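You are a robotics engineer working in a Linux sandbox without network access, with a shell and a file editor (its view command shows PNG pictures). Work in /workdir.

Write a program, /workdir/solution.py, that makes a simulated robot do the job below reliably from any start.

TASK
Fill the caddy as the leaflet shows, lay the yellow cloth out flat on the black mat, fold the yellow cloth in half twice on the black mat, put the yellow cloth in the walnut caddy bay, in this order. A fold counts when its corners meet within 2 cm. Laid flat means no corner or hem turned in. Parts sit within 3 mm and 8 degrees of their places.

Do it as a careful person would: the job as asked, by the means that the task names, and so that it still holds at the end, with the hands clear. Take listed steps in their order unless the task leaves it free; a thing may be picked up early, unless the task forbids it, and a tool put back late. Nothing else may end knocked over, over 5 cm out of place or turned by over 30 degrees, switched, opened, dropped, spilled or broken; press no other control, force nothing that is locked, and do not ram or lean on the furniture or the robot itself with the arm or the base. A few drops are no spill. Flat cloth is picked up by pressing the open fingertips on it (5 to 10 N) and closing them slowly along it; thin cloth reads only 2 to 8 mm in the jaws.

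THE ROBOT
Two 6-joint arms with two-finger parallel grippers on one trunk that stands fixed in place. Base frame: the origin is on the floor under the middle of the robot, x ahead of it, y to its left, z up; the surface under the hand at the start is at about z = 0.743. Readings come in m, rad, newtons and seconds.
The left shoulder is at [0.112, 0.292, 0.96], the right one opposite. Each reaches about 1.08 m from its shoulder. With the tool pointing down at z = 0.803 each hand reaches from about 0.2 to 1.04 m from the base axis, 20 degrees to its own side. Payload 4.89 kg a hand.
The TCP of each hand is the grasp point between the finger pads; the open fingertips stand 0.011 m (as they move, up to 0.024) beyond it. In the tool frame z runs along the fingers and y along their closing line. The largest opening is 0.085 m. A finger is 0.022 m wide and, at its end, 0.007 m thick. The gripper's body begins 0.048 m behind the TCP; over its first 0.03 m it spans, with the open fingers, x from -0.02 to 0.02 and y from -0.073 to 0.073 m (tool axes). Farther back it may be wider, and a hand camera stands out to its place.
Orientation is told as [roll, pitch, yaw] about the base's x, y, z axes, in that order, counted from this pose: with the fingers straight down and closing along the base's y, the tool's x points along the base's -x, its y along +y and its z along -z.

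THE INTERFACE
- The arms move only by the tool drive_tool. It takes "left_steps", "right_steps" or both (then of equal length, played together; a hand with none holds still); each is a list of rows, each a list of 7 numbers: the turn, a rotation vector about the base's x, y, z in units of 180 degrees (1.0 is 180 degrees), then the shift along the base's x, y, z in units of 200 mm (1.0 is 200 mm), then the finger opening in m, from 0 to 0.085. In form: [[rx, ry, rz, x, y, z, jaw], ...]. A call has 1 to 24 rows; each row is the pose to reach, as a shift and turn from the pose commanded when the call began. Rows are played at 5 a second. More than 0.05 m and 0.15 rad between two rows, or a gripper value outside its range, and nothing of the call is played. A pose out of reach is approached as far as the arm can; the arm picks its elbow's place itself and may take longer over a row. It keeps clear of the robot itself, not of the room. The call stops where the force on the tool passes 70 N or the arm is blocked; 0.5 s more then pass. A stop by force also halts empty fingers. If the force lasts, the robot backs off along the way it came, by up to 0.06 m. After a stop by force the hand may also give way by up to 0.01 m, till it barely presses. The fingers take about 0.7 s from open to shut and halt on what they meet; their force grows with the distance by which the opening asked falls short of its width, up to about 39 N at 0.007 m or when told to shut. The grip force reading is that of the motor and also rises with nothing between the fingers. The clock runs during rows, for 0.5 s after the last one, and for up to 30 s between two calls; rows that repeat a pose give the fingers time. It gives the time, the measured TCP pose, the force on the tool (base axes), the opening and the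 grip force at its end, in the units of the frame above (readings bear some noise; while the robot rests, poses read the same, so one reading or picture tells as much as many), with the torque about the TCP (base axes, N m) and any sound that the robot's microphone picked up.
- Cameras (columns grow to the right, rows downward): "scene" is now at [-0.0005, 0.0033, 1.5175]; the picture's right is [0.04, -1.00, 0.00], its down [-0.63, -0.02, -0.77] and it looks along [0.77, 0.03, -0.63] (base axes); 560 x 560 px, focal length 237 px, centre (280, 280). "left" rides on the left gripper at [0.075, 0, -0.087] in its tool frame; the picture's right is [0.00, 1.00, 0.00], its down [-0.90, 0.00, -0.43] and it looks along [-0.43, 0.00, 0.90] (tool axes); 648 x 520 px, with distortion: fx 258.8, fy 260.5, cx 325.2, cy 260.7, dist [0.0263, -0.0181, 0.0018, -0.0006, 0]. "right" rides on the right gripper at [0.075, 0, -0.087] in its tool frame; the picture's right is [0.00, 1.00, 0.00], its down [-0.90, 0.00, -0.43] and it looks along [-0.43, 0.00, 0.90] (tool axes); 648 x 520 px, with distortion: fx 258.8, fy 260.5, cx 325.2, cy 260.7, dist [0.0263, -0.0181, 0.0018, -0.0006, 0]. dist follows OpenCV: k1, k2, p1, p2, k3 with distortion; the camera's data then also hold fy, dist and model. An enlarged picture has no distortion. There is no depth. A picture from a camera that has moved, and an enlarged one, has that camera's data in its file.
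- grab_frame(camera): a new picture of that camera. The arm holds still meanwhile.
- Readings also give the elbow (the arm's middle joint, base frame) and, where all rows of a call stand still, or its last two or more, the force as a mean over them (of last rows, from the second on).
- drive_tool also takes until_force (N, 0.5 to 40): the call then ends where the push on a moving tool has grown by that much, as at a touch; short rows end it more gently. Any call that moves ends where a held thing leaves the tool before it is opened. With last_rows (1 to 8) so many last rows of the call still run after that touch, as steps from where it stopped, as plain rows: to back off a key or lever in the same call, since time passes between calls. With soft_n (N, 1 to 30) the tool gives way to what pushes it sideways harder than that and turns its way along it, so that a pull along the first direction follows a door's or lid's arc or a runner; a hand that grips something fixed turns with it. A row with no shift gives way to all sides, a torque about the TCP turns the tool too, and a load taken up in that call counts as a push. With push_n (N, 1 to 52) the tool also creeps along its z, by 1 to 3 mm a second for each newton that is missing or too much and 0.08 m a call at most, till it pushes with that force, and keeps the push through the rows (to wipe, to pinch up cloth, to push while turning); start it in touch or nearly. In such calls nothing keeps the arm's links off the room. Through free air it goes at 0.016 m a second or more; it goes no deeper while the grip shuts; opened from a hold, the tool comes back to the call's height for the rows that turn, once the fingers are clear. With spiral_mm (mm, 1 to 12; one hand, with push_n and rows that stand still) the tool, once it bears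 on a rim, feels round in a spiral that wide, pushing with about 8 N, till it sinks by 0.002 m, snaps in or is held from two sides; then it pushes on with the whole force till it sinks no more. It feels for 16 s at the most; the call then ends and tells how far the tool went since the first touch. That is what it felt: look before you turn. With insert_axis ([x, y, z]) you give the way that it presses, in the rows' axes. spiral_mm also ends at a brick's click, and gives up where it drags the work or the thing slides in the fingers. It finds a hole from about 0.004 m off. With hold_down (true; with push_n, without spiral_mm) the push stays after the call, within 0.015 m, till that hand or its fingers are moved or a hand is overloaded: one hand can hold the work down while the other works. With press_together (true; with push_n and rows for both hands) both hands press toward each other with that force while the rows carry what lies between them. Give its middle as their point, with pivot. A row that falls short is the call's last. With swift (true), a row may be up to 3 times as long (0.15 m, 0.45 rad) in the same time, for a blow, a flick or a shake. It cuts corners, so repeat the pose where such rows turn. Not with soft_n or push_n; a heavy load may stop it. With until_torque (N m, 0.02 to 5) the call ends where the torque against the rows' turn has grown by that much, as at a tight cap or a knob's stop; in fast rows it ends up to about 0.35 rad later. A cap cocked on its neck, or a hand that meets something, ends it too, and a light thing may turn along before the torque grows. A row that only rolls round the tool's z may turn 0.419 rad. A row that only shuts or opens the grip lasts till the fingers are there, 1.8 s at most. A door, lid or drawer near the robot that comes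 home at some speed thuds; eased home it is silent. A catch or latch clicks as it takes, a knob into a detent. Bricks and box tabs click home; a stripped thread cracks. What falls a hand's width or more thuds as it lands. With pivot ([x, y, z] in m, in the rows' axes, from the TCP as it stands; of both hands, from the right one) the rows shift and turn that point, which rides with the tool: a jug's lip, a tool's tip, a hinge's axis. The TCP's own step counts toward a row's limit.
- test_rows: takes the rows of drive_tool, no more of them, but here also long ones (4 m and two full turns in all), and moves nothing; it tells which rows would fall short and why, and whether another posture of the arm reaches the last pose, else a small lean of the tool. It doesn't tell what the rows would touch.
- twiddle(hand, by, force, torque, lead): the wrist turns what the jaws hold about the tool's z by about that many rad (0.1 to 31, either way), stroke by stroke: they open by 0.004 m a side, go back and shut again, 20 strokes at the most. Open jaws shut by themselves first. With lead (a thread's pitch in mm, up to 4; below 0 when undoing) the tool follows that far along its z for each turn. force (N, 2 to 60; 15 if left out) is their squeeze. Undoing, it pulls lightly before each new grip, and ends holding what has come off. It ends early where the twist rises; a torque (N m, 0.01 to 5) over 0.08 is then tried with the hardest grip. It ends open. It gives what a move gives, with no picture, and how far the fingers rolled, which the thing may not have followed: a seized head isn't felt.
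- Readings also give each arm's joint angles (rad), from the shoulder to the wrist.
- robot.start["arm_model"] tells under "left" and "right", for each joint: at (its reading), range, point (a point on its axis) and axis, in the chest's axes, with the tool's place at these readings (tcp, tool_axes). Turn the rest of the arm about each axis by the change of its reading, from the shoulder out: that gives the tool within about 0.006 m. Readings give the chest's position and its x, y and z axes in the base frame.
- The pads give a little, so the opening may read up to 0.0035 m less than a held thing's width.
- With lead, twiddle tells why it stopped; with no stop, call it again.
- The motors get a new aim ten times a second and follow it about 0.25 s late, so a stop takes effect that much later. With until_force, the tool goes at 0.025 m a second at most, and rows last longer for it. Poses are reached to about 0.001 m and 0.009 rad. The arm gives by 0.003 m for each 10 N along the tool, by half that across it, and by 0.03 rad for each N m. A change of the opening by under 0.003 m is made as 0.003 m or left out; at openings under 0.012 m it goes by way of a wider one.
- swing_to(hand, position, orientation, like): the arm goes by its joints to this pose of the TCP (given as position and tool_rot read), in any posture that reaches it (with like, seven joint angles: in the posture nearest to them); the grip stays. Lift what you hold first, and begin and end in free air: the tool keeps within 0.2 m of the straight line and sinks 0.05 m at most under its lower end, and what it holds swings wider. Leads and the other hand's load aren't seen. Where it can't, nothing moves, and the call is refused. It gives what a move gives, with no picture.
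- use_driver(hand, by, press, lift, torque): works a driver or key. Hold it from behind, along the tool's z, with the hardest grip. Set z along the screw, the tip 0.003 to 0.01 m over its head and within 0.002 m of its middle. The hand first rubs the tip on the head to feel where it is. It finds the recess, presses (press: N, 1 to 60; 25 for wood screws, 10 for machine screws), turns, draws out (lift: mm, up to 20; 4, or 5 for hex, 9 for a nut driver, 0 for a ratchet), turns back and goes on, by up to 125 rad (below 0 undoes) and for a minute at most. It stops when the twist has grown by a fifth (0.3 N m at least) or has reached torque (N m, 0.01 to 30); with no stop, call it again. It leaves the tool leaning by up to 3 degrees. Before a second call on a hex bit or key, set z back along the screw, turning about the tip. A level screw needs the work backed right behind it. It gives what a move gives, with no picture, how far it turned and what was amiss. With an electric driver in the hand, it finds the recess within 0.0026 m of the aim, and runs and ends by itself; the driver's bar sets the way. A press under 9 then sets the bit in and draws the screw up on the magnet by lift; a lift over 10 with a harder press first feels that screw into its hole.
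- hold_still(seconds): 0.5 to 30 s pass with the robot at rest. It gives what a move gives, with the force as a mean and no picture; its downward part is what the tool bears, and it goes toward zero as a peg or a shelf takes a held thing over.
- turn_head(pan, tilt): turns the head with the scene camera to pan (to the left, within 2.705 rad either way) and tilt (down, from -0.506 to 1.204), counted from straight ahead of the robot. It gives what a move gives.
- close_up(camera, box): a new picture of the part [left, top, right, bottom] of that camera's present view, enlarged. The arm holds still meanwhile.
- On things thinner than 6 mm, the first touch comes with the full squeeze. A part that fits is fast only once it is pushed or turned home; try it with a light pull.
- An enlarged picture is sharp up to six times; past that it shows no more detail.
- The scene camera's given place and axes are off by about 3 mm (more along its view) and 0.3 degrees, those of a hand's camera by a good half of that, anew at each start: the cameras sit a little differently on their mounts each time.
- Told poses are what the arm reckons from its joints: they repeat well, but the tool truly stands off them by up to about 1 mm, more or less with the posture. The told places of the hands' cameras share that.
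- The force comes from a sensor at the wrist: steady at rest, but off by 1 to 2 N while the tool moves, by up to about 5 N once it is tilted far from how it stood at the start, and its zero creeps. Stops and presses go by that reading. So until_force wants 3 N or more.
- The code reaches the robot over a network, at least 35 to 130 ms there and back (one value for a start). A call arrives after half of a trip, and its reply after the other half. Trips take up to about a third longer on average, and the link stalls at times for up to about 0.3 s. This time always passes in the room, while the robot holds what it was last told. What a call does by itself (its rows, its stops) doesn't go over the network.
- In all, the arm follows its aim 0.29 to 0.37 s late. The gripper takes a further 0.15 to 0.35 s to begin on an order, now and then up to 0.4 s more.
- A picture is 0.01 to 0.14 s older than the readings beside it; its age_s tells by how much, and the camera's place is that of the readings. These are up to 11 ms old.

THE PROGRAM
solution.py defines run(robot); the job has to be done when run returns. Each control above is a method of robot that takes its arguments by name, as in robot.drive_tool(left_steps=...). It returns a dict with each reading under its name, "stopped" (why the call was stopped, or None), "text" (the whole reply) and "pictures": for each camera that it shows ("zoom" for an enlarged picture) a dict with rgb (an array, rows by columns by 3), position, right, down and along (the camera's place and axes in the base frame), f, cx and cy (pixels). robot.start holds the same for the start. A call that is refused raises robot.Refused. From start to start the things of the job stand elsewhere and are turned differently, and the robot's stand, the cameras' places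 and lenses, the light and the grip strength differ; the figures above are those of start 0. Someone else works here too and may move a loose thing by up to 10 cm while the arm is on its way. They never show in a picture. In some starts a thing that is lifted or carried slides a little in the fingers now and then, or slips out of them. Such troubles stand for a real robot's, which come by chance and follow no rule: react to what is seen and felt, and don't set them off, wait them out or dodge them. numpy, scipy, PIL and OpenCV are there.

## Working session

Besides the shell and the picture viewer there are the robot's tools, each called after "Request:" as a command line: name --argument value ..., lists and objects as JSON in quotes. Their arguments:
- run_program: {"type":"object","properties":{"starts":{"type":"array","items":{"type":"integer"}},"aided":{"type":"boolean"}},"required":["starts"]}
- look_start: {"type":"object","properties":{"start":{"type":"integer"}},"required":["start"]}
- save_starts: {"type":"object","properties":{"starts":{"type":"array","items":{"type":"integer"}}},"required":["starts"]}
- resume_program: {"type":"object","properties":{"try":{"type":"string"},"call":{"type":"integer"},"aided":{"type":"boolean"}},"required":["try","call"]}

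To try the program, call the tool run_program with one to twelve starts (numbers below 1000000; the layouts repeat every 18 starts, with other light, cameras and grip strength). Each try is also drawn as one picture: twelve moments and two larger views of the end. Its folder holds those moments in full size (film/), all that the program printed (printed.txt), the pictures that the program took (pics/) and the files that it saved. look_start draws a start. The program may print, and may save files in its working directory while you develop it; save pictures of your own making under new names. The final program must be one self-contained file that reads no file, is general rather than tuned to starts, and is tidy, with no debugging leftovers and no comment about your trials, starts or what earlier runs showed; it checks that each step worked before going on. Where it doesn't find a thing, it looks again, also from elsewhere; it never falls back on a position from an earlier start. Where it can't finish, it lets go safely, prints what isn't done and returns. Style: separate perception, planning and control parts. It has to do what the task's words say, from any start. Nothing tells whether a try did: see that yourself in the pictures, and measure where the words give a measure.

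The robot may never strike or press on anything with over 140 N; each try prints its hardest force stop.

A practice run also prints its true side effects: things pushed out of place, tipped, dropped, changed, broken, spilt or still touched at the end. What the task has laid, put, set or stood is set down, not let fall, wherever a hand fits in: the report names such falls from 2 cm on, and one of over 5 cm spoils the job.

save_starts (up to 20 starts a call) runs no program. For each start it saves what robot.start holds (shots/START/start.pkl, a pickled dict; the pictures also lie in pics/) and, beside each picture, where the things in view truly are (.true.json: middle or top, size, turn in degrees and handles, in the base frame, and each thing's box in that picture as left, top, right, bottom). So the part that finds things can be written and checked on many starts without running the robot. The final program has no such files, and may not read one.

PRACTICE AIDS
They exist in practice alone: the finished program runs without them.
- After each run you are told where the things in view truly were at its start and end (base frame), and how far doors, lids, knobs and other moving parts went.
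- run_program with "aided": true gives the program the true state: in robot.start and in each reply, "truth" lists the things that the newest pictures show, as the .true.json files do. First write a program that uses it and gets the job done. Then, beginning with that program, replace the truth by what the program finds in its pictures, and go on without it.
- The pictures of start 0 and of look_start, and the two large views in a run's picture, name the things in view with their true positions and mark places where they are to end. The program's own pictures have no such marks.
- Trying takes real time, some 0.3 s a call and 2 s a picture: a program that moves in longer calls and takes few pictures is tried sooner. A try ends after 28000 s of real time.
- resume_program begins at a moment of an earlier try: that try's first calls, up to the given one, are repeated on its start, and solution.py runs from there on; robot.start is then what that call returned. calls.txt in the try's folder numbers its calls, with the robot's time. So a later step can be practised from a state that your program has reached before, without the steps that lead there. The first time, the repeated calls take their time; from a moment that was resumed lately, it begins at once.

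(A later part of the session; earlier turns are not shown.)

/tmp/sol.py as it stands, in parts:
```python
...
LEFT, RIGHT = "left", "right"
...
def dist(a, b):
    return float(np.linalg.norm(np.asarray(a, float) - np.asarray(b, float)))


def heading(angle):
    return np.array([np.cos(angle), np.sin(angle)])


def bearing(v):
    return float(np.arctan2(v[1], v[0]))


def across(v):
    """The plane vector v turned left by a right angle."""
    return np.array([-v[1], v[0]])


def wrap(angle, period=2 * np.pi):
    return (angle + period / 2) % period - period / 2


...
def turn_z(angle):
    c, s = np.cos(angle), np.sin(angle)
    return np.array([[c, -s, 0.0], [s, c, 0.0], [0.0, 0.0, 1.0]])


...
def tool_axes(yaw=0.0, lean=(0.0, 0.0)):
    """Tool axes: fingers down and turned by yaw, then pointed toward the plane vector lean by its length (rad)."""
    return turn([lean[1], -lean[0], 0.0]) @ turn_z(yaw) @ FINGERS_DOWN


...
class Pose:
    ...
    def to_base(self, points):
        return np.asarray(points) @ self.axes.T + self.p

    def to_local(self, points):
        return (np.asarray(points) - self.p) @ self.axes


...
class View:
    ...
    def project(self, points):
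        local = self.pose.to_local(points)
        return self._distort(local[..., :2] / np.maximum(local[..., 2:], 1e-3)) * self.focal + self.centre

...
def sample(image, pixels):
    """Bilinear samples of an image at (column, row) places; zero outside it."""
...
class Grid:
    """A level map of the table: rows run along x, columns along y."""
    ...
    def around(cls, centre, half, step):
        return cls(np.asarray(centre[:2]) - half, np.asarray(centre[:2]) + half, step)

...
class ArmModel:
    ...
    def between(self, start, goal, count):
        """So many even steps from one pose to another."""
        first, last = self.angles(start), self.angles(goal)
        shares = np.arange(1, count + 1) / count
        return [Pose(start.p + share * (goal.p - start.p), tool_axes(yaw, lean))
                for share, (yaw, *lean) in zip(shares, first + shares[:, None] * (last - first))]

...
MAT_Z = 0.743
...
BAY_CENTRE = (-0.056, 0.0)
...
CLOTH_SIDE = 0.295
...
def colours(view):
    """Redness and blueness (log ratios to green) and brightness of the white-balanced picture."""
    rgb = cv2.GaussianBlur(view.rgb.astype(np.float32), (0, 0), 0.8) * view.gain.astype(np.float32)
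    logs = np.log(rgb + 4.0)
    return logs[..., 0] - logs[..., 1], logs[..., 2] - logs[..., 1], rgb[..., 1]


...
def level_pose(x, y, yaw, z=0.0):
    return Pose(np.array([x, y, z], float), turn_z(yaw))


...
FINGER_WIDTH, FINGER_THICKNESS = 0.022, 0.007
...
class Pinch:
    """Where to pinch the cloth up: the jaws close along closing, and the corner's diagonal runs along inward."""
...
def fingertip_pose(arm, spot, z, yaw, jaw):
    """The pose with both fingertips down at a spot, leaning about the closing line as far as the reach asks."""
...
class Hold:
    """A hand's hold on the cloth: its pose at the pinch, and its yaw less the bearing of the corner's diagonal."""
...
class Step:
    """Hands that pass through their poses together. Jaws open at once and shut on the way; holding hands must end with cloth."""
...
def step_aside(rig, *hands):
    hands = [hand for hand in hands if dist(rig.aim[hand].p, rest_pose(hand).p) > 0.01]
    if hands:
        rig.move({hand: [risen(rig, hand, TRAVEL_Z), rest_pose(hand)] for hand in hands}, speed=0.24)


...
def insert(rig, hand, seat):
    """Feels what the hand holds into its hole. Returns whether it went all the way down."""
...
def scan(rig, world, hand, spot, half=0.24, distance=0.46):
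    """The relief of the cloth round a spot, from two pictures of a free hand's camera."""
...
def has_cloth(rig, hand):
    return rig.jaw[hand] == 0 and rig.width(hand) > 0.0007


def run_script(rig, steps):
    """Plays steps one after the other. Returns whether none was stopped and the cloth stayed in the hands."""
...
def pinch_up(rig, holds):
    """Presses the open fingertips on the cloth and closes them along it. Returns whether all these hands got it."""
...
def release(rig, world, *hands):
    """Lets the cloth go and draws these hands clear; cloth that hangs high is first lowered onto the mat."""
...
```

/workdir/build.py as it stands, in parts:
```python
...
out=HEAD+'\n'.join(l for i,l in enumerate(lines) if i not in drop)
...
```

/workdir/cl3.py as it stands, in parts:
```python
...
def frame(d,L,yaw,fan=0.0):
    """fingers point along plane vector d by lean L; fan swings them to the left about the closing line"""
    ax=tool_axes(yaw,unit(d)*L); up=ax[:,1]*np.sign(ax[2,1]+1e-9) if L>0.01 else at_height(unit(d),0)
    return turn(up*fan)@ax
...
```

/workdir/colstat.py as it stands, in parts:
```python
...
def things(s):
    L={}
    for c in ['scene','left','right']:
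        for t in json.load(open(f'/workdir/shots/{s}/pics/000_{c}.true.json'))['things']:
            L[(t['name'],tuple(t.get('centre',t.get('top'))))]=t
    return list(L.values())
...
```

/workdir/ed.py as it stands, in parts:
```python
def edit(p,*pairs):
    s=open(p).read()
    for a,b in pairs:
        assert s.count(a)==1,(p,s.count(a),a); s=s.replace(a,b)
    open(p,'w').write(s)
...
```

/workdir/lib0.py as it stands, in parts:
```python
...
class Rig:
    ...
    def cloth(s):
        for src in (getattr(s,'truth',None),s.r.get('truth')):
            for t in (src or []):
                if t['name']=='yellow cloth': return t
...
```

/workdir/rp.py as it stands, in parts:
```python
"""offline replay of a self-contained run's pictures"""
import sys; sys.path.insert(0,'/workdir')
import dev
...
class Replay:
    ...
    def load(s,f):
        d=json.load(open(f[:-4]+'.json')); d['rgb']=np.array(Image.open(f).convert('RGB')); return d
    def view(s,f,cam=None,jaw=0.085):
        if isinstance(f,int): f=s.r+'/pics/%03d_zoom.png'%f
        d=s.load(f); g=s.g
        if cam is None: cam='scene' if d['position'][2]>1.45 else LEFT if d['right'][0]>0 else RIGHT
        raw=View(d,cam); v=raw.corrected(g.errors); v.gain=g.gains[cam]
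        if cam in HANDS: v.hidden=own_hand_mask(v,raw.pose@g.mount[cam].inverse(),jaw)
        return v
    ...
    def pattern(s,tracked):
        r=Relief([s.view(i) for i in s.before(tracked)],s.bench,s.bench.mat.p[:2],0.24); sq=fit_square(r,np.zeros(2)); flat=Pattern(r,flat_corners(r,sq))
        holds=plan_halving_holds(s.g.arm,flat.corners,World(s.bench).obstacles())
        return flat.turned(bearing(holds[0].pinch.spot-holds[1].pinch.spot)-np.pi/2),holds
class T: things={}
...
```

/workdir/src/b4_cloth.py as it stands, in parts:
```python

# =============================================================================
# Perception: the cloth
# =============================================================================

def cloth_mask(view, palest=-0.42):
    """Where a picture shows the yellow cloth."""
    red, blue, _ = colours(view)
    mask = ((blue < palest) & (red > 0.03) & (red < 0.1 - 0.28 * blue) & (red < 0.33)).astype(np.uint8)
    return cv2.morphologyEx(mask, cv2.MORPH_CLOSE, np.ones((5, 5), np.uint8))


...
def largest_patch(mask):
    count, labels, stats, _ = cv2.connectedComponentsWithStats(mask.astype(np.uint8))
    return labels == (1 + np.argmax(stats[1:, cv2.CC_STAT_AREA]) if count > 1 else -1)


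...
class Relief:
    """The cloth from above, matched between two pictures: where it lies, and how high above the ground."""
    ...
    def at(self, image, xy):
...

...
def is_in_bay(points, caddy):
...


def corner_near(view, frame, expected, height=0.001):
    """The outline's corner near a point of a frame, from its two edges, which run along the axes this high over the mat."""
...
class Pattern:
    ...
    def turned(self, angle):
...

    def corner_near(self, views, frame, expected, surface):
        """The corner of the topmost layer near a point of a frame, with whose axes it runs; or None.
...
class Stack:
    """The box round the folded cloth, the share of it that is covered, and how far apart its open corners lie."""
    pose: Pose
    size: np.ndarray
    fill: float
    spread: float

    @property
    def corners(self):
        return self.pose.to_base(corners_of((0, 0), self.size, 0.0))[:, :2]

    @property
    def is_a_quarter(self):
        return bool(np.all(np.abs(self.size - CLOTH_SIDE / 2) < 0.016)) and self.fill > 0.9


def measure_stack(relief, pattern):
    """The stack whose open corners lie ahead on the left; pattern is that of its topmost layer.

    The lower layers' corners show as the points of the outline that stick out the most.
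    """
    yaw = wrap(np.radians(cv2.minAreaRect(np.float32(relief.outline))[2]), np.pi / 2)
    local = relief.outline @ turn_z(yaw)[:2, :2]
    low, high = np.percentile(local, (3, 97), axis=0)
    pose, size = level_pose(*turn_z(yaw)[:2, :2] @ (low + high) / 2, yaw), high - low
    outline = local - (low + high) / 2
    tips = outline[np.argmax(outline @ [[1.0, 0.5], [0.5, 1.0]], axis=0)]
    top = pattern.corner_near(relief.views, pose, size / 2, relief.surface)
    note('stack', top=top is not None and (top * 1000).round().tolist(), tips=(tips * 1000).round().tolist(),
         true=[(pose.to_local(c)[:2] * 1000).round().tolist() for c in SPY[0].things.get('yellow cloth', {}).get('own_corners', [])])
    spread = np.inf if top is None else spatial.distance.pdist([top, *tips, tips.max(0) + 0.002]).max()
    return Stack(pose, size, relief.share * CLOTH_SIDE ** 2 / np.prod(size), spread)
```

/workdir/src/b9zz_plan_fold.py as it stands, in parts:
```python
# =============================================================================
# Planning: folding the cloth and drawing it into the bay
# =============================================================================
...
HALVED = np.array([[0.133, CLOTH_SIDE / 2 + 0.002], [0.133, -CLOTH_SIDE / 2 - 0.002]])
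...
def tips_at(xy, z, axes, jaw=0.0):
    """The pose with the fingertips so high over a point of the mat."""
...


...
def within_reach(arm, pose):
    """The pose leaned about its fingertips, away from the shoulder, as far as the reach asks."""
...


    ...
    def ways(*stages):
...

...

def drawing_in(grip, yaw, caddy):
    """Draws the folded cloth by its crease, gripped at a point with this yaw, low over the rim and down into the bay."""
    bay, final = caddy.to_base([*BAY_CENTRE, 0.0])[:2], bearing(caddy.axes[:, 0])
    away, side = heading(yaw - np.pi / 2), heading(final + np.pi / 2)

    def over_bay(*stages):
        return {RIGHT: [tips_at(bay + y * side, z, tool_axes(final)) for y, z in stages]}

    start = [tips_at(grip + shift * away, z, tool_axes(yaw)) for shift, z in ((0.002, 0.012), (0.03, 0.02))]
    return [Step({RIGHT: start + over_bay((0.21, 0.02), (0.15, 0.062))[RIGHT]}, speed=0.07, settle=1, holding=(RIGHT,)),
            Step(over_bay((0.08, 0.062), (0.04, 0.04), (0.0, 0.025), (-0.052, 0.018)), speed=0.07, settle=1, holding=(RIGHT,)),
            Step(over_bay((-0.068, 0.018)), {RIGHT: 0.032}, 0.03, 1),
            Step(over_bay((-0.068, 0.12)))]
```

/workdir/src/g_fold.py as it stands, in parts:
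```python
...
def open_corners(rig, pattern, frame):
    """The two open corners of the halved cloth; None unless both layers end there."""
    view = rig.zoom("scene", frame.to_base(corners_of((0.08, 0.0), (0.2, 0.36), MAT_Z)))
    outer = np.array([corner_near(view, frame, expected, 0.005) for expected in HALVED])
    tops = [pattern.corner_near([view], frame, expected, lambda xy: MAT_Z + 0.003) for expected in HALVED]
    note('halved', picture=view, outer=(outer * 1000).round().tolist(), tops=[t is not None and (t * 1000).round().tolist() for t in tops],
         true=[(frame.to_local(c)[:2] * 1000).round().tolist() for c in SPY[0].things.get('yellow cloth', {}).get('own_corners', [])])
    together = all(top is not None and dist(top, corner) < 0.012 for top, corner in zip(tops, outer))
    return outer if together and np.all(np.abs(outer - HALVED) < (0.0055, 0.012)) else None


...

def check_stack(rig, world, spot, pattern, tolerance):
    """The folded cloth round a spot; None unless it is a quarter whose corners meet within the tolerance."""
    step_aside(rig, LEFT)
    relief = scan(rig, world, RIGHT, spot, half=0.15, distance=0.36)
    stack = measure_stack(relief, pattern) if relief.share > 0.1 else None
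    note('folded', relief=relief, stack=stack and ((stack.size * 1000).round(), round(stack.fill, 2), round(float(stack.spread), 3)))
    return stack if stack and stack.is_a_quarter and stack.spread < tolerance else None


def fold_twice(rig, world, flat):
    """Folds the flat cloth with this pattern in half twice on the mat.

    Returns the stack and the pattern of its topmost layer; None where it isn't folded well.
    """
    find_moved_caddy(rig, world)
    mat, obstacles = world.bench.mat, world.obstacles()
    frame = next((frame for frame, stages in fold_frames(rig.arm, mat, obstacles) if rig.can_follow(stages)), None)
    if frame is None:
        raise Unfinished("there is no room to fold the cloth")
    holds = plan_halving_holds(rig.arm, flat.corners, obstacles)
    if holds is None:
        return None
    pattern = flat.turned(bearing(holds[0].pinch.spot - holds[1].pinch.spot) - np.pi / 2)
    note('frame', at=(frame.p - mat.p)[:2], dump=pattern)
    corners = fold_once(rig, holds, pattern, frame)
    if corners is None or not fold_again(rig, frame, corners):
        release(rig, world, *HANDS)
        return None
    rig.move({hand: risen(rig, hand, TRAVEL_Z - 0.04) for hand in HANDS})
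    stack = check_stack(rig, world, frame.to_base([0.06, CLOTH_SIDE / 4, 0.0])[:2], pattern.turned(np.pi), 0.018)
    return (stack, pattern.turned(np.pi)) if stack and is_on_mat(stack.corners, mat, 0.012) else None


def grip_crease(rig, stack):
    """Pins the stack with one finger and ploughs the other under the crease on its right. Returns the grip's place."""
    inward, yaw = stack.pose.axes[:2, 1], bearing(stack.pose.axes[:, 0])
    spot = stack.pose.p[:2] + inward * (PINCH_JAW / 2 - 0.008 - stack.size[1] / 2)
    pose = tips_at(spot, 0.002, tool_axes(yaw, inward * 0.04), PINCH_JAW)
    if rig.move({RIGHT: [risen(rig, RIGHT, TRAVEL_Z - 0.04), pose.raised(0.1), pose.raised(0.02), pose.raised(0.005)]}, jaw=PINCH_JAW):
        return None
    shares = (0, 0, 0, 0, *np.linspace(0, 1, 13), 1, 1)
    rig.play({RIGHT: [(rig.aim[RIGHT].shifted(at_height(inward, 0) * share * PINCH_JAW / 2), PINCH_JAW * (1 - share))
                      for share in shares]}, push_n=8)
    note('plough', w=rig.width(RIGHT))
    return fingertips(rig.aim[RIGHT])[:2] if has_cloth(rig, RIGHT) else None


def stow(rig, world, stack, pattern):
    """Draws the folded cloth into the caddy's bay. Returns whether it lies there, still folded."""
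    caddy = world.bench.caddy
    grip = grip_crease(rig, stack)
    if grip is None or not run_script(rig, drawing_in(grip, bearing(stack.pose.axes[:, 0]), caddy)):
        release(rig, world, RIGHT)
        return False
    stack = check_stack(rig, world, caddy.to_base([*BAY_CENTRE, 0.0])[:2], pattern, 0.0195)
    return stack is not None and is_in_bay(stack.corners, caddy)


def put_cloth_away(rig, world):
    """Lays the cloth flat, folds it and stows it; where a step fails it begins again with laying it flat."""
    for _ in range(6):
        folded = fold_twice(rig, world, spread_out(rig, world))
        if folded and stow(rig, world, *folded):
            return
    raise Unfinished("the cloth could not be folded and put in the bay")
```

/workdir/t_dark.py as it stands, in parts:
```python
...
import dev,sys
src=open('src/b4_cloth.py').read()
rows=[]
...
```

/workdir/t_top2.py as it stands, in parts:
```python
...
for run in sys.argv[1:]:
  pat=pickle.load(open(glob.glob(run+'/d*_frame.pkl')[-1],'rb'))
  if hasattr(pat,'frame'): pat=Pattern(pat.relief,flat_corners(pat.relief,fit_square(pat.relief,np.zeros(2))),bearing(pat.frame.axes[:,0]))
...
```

View /tmp/m.png

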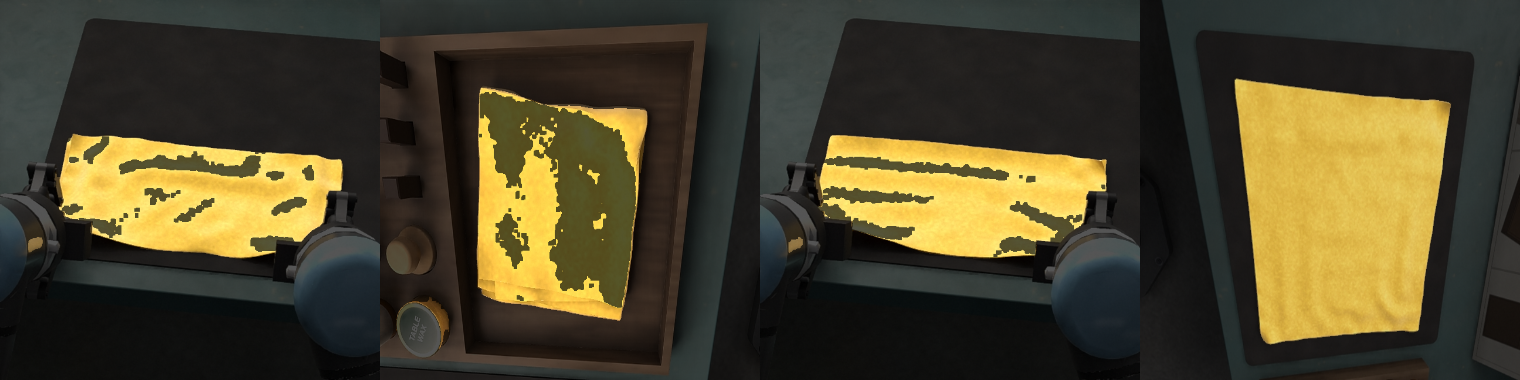

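```bash
cd /workdir; cat > /tmp/e.py <<'EOF'
import sys; sys.path.insert(0,'/workdir')
from ed import edit, between
edit('src/b4_cloth.py',
('''    """Where a picture shows the yellow cloth."""
    red, blue, _ = colours(view)
    mask = ((blue < palest) & (red > 0.03) & (red < 0.1 - 0.28 * blue) & (red < 0.33)).astype(np.uint8)
    return cv2.morphologyEx(mask, cv2.MORPH_CLOSE, np.ones((5, 5), np.uint8))
''','''    """Where a picture shows the yellow cloth, also where it is so bright that its red is clipped."""
    red, blue, _ = colours(view)
    yellow = (blue < palest) & (red > 0.03) & (red < 0.1 - 0.28 * blue) & (red < 0.33)
    glaring = (view.rgb[..., 0] > 238) & (blue < -0.33) & (red < 0.1)
    return cv2.morphologyEx((yellow | glaring).astype(np.uint8), cv2.MORPH_CLOSE, np.ones((5, 5), np.uint8))
'''),
('''    """The box round the folded cloth, the share of it that is covered, and how far apart its open corners lie."""
    pose: Pose
    size: np.ndarray
    fill: float
    spread: float
''','''    """The box round the folded cloth and the share of it that is covered.

    The open corners lie toward +x and +y of the box, spread so far apart; opposite, the creases meet in the apex.
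    """
    pose: Pose
    size: np.ndarray
    fill: float
    spread: float
    apex: np.ndarray
'''))
s=open('src/b4_cloth.py').read()
s=s[:s.index('def measure_stack')]+'''def outermost(relief, frame, near, ways):
    """The cloth's points near a point of a frame that stick out the most along each of these ways."""
    points = Grid.around(near, 0.035, 0.0005).points(0.0)
    places = frame.to_base(points)
    places[..., 2] = relief.at(relief.ground, frame.p) + 0.005
    covered = np.min([sample(np.float32(cloth_mask(view)), view.project(places)) for view in relief.views], axis=0) > 0.5
    xy = np.vstack([points[largest_patch(covered)][:, :2], near - 0.035 * np.sign(near)])
    return xy[np.argmax(xy @ np.transpose(ways), axis=0)]


def measure_stack(relief, pattern, facing):
    """The stack whose box faces about this way; pattern is that of its topmost layer.

    The corners of the lower layers count as far as they stick out.
    """
    yaw = facing + wrap(np.radians(cv2.minAreaRect(np.float32(relief.outline))[2]) - facing, np.pi / 2)
    low, high = np.percentile(relief.outline @ turn_z(yaw)[:2, :2], (3, 97), axis=0)
    pose, size = level_pose(*turn_z(yaw)[:2, :2] @ (low + high) / 2, yaw), high - low
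    tips = outermost(relief, pose, size / 2, [(1.0, 0.3), (0.3, 1.0)])
    apex = outermost(relief, pose, -size / 2, [(-1.0, -1.0)])[0]
    top = pattern.corner_near(relief.views, pose, size / 2, relief.surface)
    note('stack', top=top is not None and (top * 1000).round().tolist(), tips=(tips * 1000).round().tolist(), apex=((apex + size / 2) * 1000).round().tolist(),
         true=[(pose.to_local(c)[:2] * 1000).round().tolist() for c in SPY[0].things.get('yellow cloth', {}).get('own_corners', [])])
    spread = np.inf if top is None else spatial.distance.pdist([top, *tips]).max()
    return Stack(pose, size, relief.share * CLOTH_SIDE ** 2 / np.prod(size), spread, pose.to_base([*apex, 0.0])[:2])
'''
open('src/b4_cloth.py','w').write(s)
s=open('src/b9zz_plan_fold.py').read()
s=s[:s.index('def drawing_in')]+'''def plan_apex_hold(arm, stack, depth):
    """A hold this deep behind the stack's apex, with both fingertips on the mat beside it, so that it takes every layer."""
    inward = heading(bearing(stack.pose.axes[:, 0]) + np.pi / 4)
    pinch = Pinch(stack.apex + depth * inward, across(inward), inward, MAT_Z, 0.01, 0.0, 2 * depth + FINGER_WIDTH + 0.014)
    pose = fingertip_pose(arm, pinch.spot, MAT_Z, bearing(-inward), pinch.jaw)
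    return pose and Hold(RIGHT, pinch, pose, np.pi, 0.0)


def stowing(arm, pinch, caddy):
    """Lets the stack hang from its apex, which keeps its layers even, and lays it down along the bay's diagonal."""
    def along(origin, way, yaw, *stages):
        return {RIGHT: [within_reach(arm, tips_at(origin + shift * way, z, tool_axes(yaw))) for shift, z in stages]}

    def over_bay(*stages):
        return along(caddy.to_base([*BAY_CENTRE, 0.0])[:2], heading(final), final, *stages)

    final = bearing(caddy.axes[:, 0]) - np.pi / 4
    lift = along(pinch.spot, pinch.inward, bearing(-pinch.inward), (0.02, 0.07), (0.08, 0.16), (0.13, 0.24))
    return [Step(lift, speed=0.12, settle=1, holding=(RIGHT,)),
            Step(over_bay((-0.15, 0.24)), speed=0.15, settle=3, holding=(RIGHT,)),
            Step(over_bay((-0.135, 0.19), (-0.06, 0.125), (0.02, 0.07), (0.065, 0.035), (0.088, 0.008)), settle=1, holding=(RIGHT,)),
            Step({}, {RIGHT: 0.045}, settle=4),
            Step(over_bay((0.088, 0.14)))]
'''
s=s.replace("folding the cloth and drawing it into the bay","folding the cloth and laying it into the bay")
open('src/b9zz_plan_fold.py','w').write(s)
between('src/g_fold.py','def grip_crease','def put_cloth_away','''def stow(rig, world, stack, pattern):
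    """Lays the folded cloth into the caddy's bay. Returns whether it lies there, still folded."""
    caddy, arm = world.bench.caddy, rig.arm[RIGHT]
    for hold in filter(None, (plan_apex_hold(arm, stack, depth) for depth in (0.016, 0.022))):
        if pinch_up(rig, [hold]):
            break
    if not (has_cloth(rig, RIGHT) and run_script(rig, stowing(arm, hold.pinch, caddy))):
        release(rig, world, RIGHT)
        return False
    stack = check_stack(rig, world, caddy @ level_pose(*BAY_CENTRE, np.pi / 2), pattern)
    return stack is not None and is_in_bay(stack.corners, caddy)


''')
between('src/g_fold.py','def check_stack','def fold_twice','''def check_stack(rig, world, expected, pattern):
    """The folded cloth near a level pose; None unless it is a quarter whose corners meet."""
    step_aside(rig, LEFT)
    relief = scan(rig, world, RIGHT, expected.p[:2], half=0.15, distance=0.36)
    stack = measure_stack(relief, pattern, bearing(expected.axes[:, 0])) if relief.share > 0.1 else None
    note('folded', relief=relief, stack=stack and ((stack.size * 1000).round(), round(stack.fill, 2), round(float(stack.spread), 3)))
    return stack if stack and stack.is_a_quarter and stack.spread < CORNERS_APART else None


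''')
edit('src/g_fold.py',
("stack = check_stack(rig, world, frame.to_base([0.06, CLOTH_SIDE / 4, 0.0])[:2], pattern.turned(np.pi), 0.018)","stack = check_stack(rig, world, frame @ level_pose(0.06, CLOTH_SIDE / 4, 0.0), pattern.turned(np.pi))"),
('''# =============================================================================

def open_corners''','''# =============================================================================

CORNERS_APART = 0.018


def open_corners'''),
('''    together = all(top is not None and dist(top, corner) < 0.012 for top, corner in zip(tops, outer))
    return outer if together and np.all(np.abs(outer - HALVED) < (0.0055, 0.012)) else None
''','''    together = all(top is not None and dist(top, corner) < 0.012 and top[0] < HALVED[0, 0] + 0.0085 for top, corner in zip(tops, outer))
    return outer if together and np.all(np.abs(outer - HALVED) < (0.0085, 0.012)) else None
'''))
EOF
python3 /tmp/e.py; python3 build.py /tmp/sol.py; cat > t_r3.py <<'EOF'
from rp import *
import resource
def note(tag,**k):
    if tag=='stack': L.append(k)
    if tag=='match': L.append(k['score'])
dev.note=note
for f in sorted(glob.glob('runs/069_*/n*_folded.pkl')+glob.glob('runs/069_*/n*_stowed.pkl')+glob.glob('runs/07[1-9]_*/n*_folded.pkl')):
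    d=os.path.dirname(f); n=int(os.path.basename(f)[1:4]); run=int(d[5:8])
    ps=[p for p in sorted(glob.glob(d+'/d*_frame.pkl')) if int(os.path.basename(p)[1:4])<=n]
    if run>=75: ps=glob.glob('runs/074_start0/d*_frame.pkl')
    if not ps or run in(77,78): continue
    views,c,half,bench,cl=pickle.load(open(f,'rb')); p=pickle.load(open(ps[-1],'rb')).turned(np.pi); L=[]
    T.things={'yellow cloth':cl}; r=Relief(views,bench,c,half); s=measure_stack(r,p,np.pi/2 if run==79 else 0); C=np.array(cl['own_corners'])
    print(f[5:-11],'true %2d/%2d est %4.0f'%(spatial.distance.pdist(C[:,:2]).max()*1000,spatial.distance.pdist(C).max()*1000,s.spread*1000),L[0],str(L[1]).replace('.0','').replace("'",'').replace(' ',''))
print(resource.getrusage(0).ru_maxrss/1024)
EOF
timeout 200 python3 -u t_r3.py
```

```text
unused in explain image
unused import numpy
dups [] lines 3108 longest 141 over 130: 21Traceback (most recent call last):
  File "/workdir/t_r3.py", line 12, in <module>
    views,c,half,bench,cl=pickle.load(open(f,'rb')); p=pickle.load(open(ps[-1],'rb')).turned(np.pi); L=[]
                                                       ~~~~~~~~~~~~~~~~~~~~~~~~~~~~~~~~~~~~~^^^^^^^
  File "/workdir/src/b4_cloth.py", line 280, in turned
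    return replace(self, yaw=self.yaw + angle)
    return _replace(obj, **changes)
    changes[f.name] = getattr(self, f.name)
                      ~~~~~~~^^^^^^^^^^^^^^
AttributeError: 'Pattern' object has no attribute 'corners'
```

```bash
cd /workdir; ls; wc -l src/*.py; cat drv_full.py; cat dev.py
```

```text
__pycache__
build.py
cl0.py
cl1.py
cl2.py
cl3.py
cnt
colstat.py
cut.sh
dev.py
drv_full.py
ed.py
idx.py
last.sh
legs.py
lg.sh
lib0.py
ls.sh
mont.py
pics
pl.py
res.txt
rp.py
runs
shots
solution.py
src
src_bak_1320
src_bak_1520
src_bak_1630
src_bak_1740
src_bak_1930
start0
stw.py
t_arm.py
t_band.py
t_bias.py
t_body.py
t_cal.py
t_cal2.py
t_col.py
t_dark.py
t_fc.py
t_find.py
t_find2.py
t_fold.py
t_hand.py
t_j.py
t_learn.py
t_nu.py
t_p.py
t_plan.py
t_r1.py
t_r2.py
t_r3.py
t_rel.py
t_rng.py
t_sc.py
t_sq.py
t_st.py
t_stat.py
t_sv.py
t_sv2.py
t_sv3.py
t_tab.py
t_tc.py
t_tex.py
t_top.py
t_top2.py
t_v.py
t_w.py
t_x.py
t_z.py
tab.py
vn.sh
vv.sh
   337 src/a_geometry.py
   110 src/b1_kit.py
   266 src/b2_see.py
   433 src/b3_parts.py
   345 src/b4_cloth.py
   267 src/b9_plan_parts.py
   359 src/b9z_plan_cloth.py
   159 src/b9zz_plan_fold.py
   153 src/c_control.py
   104 src/d_survey.py
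   253 src/e_parts.py
   223 src/f_cloth.py
    99 src/g_fold.py
    27 src/h_run.py
  3135 total
import sys; sys.path.insert(0,'/workdir')
from dev import *
def run(robot):
    g=begin(robot)
    try:
        w=World(set_up(g)); BENCH[0]=w.bench; fill_caddy(g,w); put_cloth_away(g,w); print('done',SPY[0].n)
    except Unfinished as e: print('FAIL',e)
    finally: hands_off(g)
"""dev harness: loads src/*.py into one namespace and wraps the robot with logging"""
import glob, time, pickle, os, sys, json
import numpy as np
from PIL import Image
for _f in sorted(glob.glob('/workdir/src/*.py')):
    exec(compile(open(_f).read(), _f, 'exec'), globals())
np.set_printoptions(precision=4, suppress=True, linewidth=200)
_LOG=None
def log(*a):
    global _LOG
    if _LOG is None: _LOG=open('log.txt','a')
    print(*a,file=_LOG,flush=True)
class Spy:
    def __init__(s,robot,start=None):
        s.r=robot; s.Refused=robot.Refused; s.start=robot.start; s.truth=robot.start.get('truth'); s.n=0; s.things={}
        s.note(robot.start)
        if 'arm_model' not in s.start or len(s.start['pictures'])<3:
            st=dict(robot.hold_still(seconds=0.5)); st['arm_model']=pickle.load(open('/workdir/shots/0/start.pkl','rb'))['arm_model']
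            st['pictures']={}
            for c in ('scene','left','right'):
                r=robot.grab_frame(camera=c); st['pictures'][c]=r['pictures'][c]; s.note(r)
            s.start=st
    def note(s,r):
        if r.get('truth'):
            s.truth=r['truth']
            for t in s.truth: s.things[t['name']]=t
    def __getattr__(s,name):
        def f(**kw):
            t=time.time(); r=getattr(s.r,name)(**kw); s.n+=1; s.note(r)
            m=f"#{s.n} {name} real {time.time()-t:.1f} t={r.get('time')}"
            m+=' '+str({k:v for k,v in kw.items() if 'steps' not in k})
            for h in ('left','right'):
                if (h+'_steps' in kw or name=='hold_still') and name!='test_rows':
                    m+=f" | {h} n={len(kw.get(h+'_steps',[]))} {r[h+'_position']} {r[h+'_tool_rot']} w={r[h+'_width']} g={r[h+'_grasp_force']} F={r[h+'_wrist_force']}"
            if r.get('stopped'): m+=' STOP '+r['stopped'][:90]
            extra=[k for k in r if k not in KNOWN and not k.startswith(('left','right','chest')) and 'times;' not in k]
            if extra and name!='test_rows': m+=' EXTRA '+str({k:r[k] for k in extra})
            if name=='test_rows': m+=' '+r['text'][:300]
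            log(m); return r
        return f
KNOWN={'stopped','text','time','head pan, tilt','truth','pictures','taken'}
_N=[0]
def save(img,tag=''):
    img=np.ascontiguousarray(img).copy()
    if tag: cv2.putText(img,tag,(5,img.shape[0]-8),0,0.6,(0,255,255),1)
    Image.fromarray(img).save(f'v{_N[0]:03d}.png'); _N[0]+=1
def load_view(png):
    d=json.load(open(png[:-4]+'.json')); d['rgb']=np.array(Image.open(png).convert('RGB')); return View(d,os.path.basename(png)[4:-4])
def log_sightings(s,b): pickle.dump((s,b),open('sight.pkl','wb'))
def draw_pieces(v,pose,pieces,img=None,col=(255,0,0)):
    img=v.rgb.copy() if img is None else img
    for p in pieces:
        h=cv2.convexHull(np.clip(v.project(pose.to_base(p)),-4000,4000).astype(np.float32)); cv2.polylines(img,[np.round(h*8).astype(np.int32)],True,col,1,cv2.LINE_AA,3)
    return img
NAMES={'table oil bottle':OIL,'wood soap bottle':SOAP,'touch up pen':PEN,'cork block':CORK,'wax tin':TIN,'wax applicator':APPLICATOR,'filler stick':STICK,'pen holder':HOLDER}
BENCH=[None]; LOOK=[True]; SPY=[None]; _K=[0]
def nearest_true(kind,p):
    c=[t for t in (SPY[0].truth or []) if NAMES.get(t['name']) is kind]
    return min(c,key=lambda t:dist(t['centre'],p)) if c else None
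def vs_truth(th):
    t=nearest_true(th.kind,th.middle)
    if t is None: return 'no truth'
    return f"true-est {((t['centre']-th.middle)*1000).round(1)} tilt {t.get('tilt')} yaw {t.get('yaw')} (est {np.degrees(bearing(th.pose.axes[:,0])):.0f})"
def note(tag,**k):
    aided=SPY[0] is not None and SPY[0].truth is not None
    cl=SPY[0].things.get('yellow cloth') if aided else None
    if 'dump' in k: pickle.dump(k.pop('dump'),open(f'd{_K[0]:03d}_{tag}.pkl','wb'))
    if 'picture' in k: save(cv2.resize(k.pop('picture').rgb,(420,420),interpolation=cv2.INTER_AREA),tag); k['@']=SPY[0].n
    if tag=='look':
        if k['on']: save(cv2.resize(k['rig_'].zoom('scene',k['box']).rgb,(420,420),interpolation=cv2.INTER_AREA),k['what'])
    elif tag=='keep':
        v=k['rig_'].zoom('scene',k['box']); cl=SPY[0].things.get('yellow cloth')
        pickle.dump((v,k['frame'],cl),open(f"k{_N[0]:03d}_{k['what']}.pkl",'wb'))
        if k['what']!='flat': save(cv2.resize(v.rgb,(420,420),interpolation=cv2.INTER_AREA),k['what'])
        else: _N[0]+=1
    elif 'relief' in k:
        r=k.pop('relief'); C=k.pop('corners',()); P=k.pop('pinches',()); PR=k.pop('presses',None) or {}
        pickle.dump((r.views,r.grid.low+r.grid.step*r.grid.shape[0]/2,r.grid.step*r.grid.shape[0]/2,BENCH[0],cl),open(f'n{_K[0]:03d}_{tag}.pkl','wb'))
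        a,b=relief_image(r,C,cl,P,f"{_K[0]} {tag} {r.share:.2f}",presses=PR.values())
        Image.fromarray(a).save(f'v{_N[0]:03d}.png'); Image.fromarray(b).save(f'h{_N[0]:03d}.png'); _N[0]+=1
        log('>>',_K[0],tag,round(r.share,2),[round(c.flaw,1) for c in C[:4]],k,brief() if tag in ('folded','stowed','smoothed') else '','@',SPY[0].n); _K[0]+=1
    elif 'look' in k:
        rig=k.pop('look'); c=(rig.pose(LEFT).p+rig.pose(RIGHT).p)/2-0.15*UP
        if LOOK[0]: save(cv2.resize(rig.zoom('scene',c+0.22*np.array([[0,1,1],[0,-1,-1]])).rgb,(420,420),interpolation=cv2.INTER_AREA),f"{tag} {k.get('span',0):.3f}")
        log('>>',tag,k)
    elif 'views' in k:
        pickle.dump((k,SPY[0].truth),open(f'n{_K[0]:03d}_{tag}.pkl','wb'))
        v=k['views'][min(3,len(k['views'])-1)]; o=v.rgb.copy()
        for f in k.get('found',[]):
            draw_pieces(v,f.pose,pieces_of(f.kind),o); log('>>',_K[0],tag,f.kind.name,'TUMBLED' if f.tumbled else 'up' if f.upright else 'LYING',f.middle,round(f.gain),round(f.quality,2),round(f.share,2),vs_truth(f) if aided else '')
        for q in v.project(k['leftover']) if 'leftover' in k else []: cv2.circle(o,tuple(int(x) for x in np.clip(q,-9,999)),0,(255,0,255),-1)
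        Image.fromarray(o).save(f'n{_K[0]:03d}_{tag}.jpg'); _K[0]+=1
    elif 'rig' in k:
        rig=k.pop('rig'); part=k.pop('part'); h=k['hand']
        th=Thing(part.kind,rig.pose(h)@k.pop('held')) if 'held' in k else part
        if aided and tag!='picked':
            v=rig.zoom(h,th.points(),30); pickle.dump((v,th,rig.pose(h),rig.width(h),SPY[0].truth),open(f'n{_K[0]:03d}_{tag}.pkl','wb'))
            Image.fromarray(draw_pieces(v,th.pose,pieces_of(th.kind))).save(f'n{_K[0]:03d}_{tag}.jpg'); _K[0]+=1
        g=k.pop('goal',None)
        log('>>',_K[0]-1,tag,part.kind.name,k,'w',rig.width(h),vs_truth(th) if aided and tag!='picked' else '', ('goal '+vs_truth(Thing(part.kind,g))) if g and aided else '')
    elif 'view' in k:
        Image.fromarray(cv2.resize(k.pop('view').rgb,(420,340),interpolation=cv2.INTER_AREA)).save(f'c{_N[0]:03d}_{SPY[0].n}.png'); log('>>',tag,k,'@',SPY[0].n)
    else: log('>>',tag,k)
def begin(robot):
    SPY[0]=Spy(robot); return Rig(SPY[0])
def relief_image(r,corners=(),truth=None,pinches=(),tag='',px=420,presses=()):
    g=r.grid; P=g.points(0.0); P[...,2]=r.ground+r.height
    o=sample(r.views[0].rgb,r.views[0].project(P)).copy()
    hc=cv2.applyColorMap(np.clip(r.height/0.03*255,0,255).astype(np.uint8),cv2.COLORMAP_TURBO)[...,::-1]*r.mask[...,None]
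    hc[~r.seen]=(60,60,60)
    out=[]
    for im in (o,hc):
        k=px/im.shape[0]; im=cv2.resize(np.ascontiguousarray(im[::-1,::-1]),(px,px),interpolation=cv2.INTER_LINEAR)
        q=lambda xy:tuple(int(round(v)) for v in (np.array(g.shape[::-1])-0.5-g.to_pixels(xy))*k)
        if im is not None and len(out)==0:
            for c in corners:
                for e in c.edges: cv2.line(im,q(c.tip),q(c.tip+e*0.025),(0,255,0),1)
                cv2.putText(im,f'{c.flaw:.1f}',q(c.tip-c.inward*0.022+(-0.005,0.014)),0,0.42,(255,255,255),1)
            for p in pinches: cv2.line(im,q(p.spot-p.closing*p.jaw/2),q(p.spot+p.closing*p.jaw/2),(0,0,255),2)
            for p in presses: t=fingertips(p.pose); cv2.circle(im,q(t),7,(255,0,255),2); cv2.line(im,q(t),q(t+p.shift),(255,0,255),2)
            cv2.putText(im,tag,(4,px-6),0,0.9,(0,255,255),2)
        if truth is not None:
            for n,c in enumerate(truth['own_corners']): cv2.circle(im,q(c[:2]),4,(255,0,0),-1)
        out.append(im)
    return out

def cloth_world(rig):
    """quick start for cloth trials: calibrate, no parts; keeps the calibration for resumes"""
    key='/workdir/pics/cal_%s.pkl'%os.path.basename(os.getcwd()).split('start')[1]
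    if rig.reading['time']>5 and os.path.exists(key): b,rig.errors,rig.gains=pickle.load(open(key,'rb'))
    else:
        b=set_up(rig); pickle.dump((b,rig.errors,rig.gains),open(key,'wb'))
    for h in HANDS:
        if rig.reading[h+'_grasp_force']>10: rig.jaw[h]=0
    BENCH[0]=b; w=World(b)
    for hole in HOLES: w.seat(Thing(hole.kind,seats(hole,b.caddy)[0]),hole)
    return w
def brief():
    cl=SPY[0].things.get('yellow cloth')
    if not cl: return ''
    C=np.array(cl['own_corners']); m=at_height(BENCH[0].mat.p,MAT_Z)
    return 'spread %d: '%round(max(dist(a[:2],b[:2]) for a in C for b in C)*1000)+' '.join('%d,%d,%d'%tuple(np.round((c-m)*1000)) for c in C)
```

```bash
cd /workdir; cat src/g_fold.py src/h_run.py
```

```text
# =============================================================================
# The job, last stage: folding the cloth twice and putting it in the bay
# =============================================================================

CORNERS_APART = 0.018


def open_corners(rig, pattern, frame):
    """The two open corners of the halved cloth; None unless both layers end there."""
    view = rig.zoom("scene", frame.to_base(corners_of((0.08, 0.0), (0.2, 0.36), MAT_Z)))
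    outer = np.array([corner_near(view, frame, expected, 0.005) for expected in HALVED])
    tops = [pattern.corner_near([view], frame, expected, lambda xy: MAT_Z + 0.003) for expected in HALVED]
    note('halved', picture=view, outer=(outer * 1000).round().tolist(), tops=[t is not None and (t * 1000).round().tolist() for t in tops],
         true=[(frame.to_local(c)[:2] * 1000).round().tolist() for c in SPY[0].things.get('yellow cloth', {}).get('own_corners', [])])
    together = all(top is not None and dist(top, corner) < 0.012 and top[0] < HALVED[0, 0] + 0.0085 for top, corner in zip(tops, outer))
    return outer if together and np.all(np.abs(outer - HALVED) < (0.0085, 0.012)) else None


def fold_once(rig, holds, pattern, frame):
    """Folds the flat cloth in half and keeps hold of the crease. Returns its two open corners; None where it failed."""
    if not pinch_up(rig, holds):
        return None
    hang, lay_down, lift_again = placed(halving(), frame, rig.arm)
    lift = Step({hold.hand: [over_fingertips(rig.arm[hold.hand], at_height(hold.pinch.spot, MAT_Z + z), bearing(hold.pinch.inward))
                             for z in (0.06, 0.17)] for hold in holds}, settle=2, holding=HANDS)
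    for first in (lift, lift_again, lift_again):
        if not run_script(rig, [first, hang, lay_down]):
            return None
        corners = open_corners(rig, pattern, frame)
        if corners is not None:
            return corners
    return None


def fold_again(rig, frame, corners):
    """Folds the halved cloth in half again and lets it go. Returns whether the hands kept their holds."""
    if not run_script(rig, placed(taking_hem(corners[1]) + turning_over(corners)[:1], frame, rig.arm)):
        return False
    view = rig.zoom(RIGHT, frame.to_base(corners_of(corners[0], (0.1, 0.1), MAT_Z)))
    fixed = corner_near(view, frame, corners[0], 0.002)
    note('corner', view=view, at=(fixed * 1000).round(), true=[(frame.to_local(c)[:2] * 1000).round().tolist() for c in SPY[0].things.get('yellow cloth', {}).get('own_corners', [])])
    return dist(fixed, corners[0]) < 0.035 and run_script(rig, placed(turning_over(np.array([fixed, corners[1]]))[1:], frame, rig.arm))


def check_stack(rig, world, expected, pattern):
    """The folded cloth near a level pose; None unless it is a quarter whose corners meet."""
    step_aside(rig, LEFT)
    relief = scan(rig, world, RIGHT, expected.p[:2], half=0.15, distance=0.36)
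    stack = measure_stack(relief, pattern, bearing(expected.axes[:, 0])) if relief.share > 0.1 else None
    note('folded', relief=relief, stack=stack and ((stack.size * 1000).round(), round(stack.fill, 2), round(float(stack.spread), 3)))
    return stack if stack and stack.is_a_quarter and stack.spread < CORNERS_APART else None


def fold_twice(rig, world, flat):
    """Folds the flat cloth with this pattern in half twice on the mat.

    Returns the stack and the pattern of its topmost layer; None where it isn't folded well.
    """
    find_moved_caddy(rig, world)
    mat, obstacles = world.bench.mat, world.obstacles()
    frame = next((frame for frame, stages in fold_frames(rig.arm, mat, obstacles) if rig.can_follow(stages)), None)
    if frame is None:
        raise Unfinished("there is no room to fold the cloth")
    holds = plan_halving_holds(rig.arm, flat.corners, obstacles)
    if holds is None:
        return None
    pattern = flat.turned(bearing(holds[0].pinch.spot - holds[1].pinch.spot) - np.pi / 2)
    note('frame', at=(frame.p - mat.p)[:2], dump=pattern)
    corners = fold_once(rig, holds, pattern, frame)
    if corners is None or not fold_again(rig, frame, corners):
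        release(rig, world, *HANDS)
        return None
    rig.move({hand: risen(rig, hand, TRAVEL_Z - 0.04) for hand in HANDS})
    stack = check_stack(rig, world, frame @ level_pose(0.06, CLOTH_SIDE / 4, 0.0), pattern.turned(np.pi))
    return (stack, pattern.turned(np.pi)) if stack and is_on_mat(stack.corners, mat, 0.012) else None


def stow(rig, world, stack, pattern):
    """Lays the folded cloth into the caddy's bay. Returns whether it lies there, still folded."""
    caddy, arm = world.bench.caddy, rig.arm[RIGHT]
    for hold in filter(None, (plan_apex_hold(arm, stack, depth) for depth in (0.016, 0.022))):
        if pinch_up(rig, [hold]):
            break
    if not (has_cloth(rig, RIGHT) and run_script(rig, stowing(arm, hold.pinch, caddy))):
        release(rig, world, RIGHT)
        return False
    stack = check_stack(rig, world, caddy @ level_pose(*BAY_CENTRE, np.pi / 2), pattern)
    return stack is not None and is_in_bay(stack.corners, caddy)


def put_cloth_away(rig, world):
    """Lays the cloth flat, folds it and stows it; where a step fails it begins again with laying it flat."""
    for _ in range(6):
        folded = fold_twice(rig, world, spread_out(rig, world))
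        if folded and stow(rig, world, *folded):
            return
    raise Unfinished("the cloth could not be folded and put in the bay")


# =============================================================================
# The whole job
# =============================================================================

def hands_off(rig):
    """Sets down whatever the hands still hold, and takes them clear of the table."""
    for hand in HANDS:
        if rig.jaw[hand] == 0 and rig.width(hand) > 0.0007:
            rig.move({hand: rig.aim[hand].at_z(MAT_Z + 0.03)}, until_force=4)
            rig.set_jaws([hand], rig.width(hand) + 0.015, rows=3)
    step_aside(rig, *HANDS)


def run(robot):
    rig = Rig(robot)
    undone = ["filling the caddy", "laying the cloth flat, folding it twice and putting it in the bay"]
    try:
        world = World(set_up(rig))
        fill_caddy(rig, world)
        undone.pop(0)
        put_cloth_away(rig, world)
    except (Unfinished, robot.Refused) as trouble:
        print(f"Stopped, because {trouble}. Not done: {'; '.join(undone)}.")
    finally:
        hands_off(rig)
```

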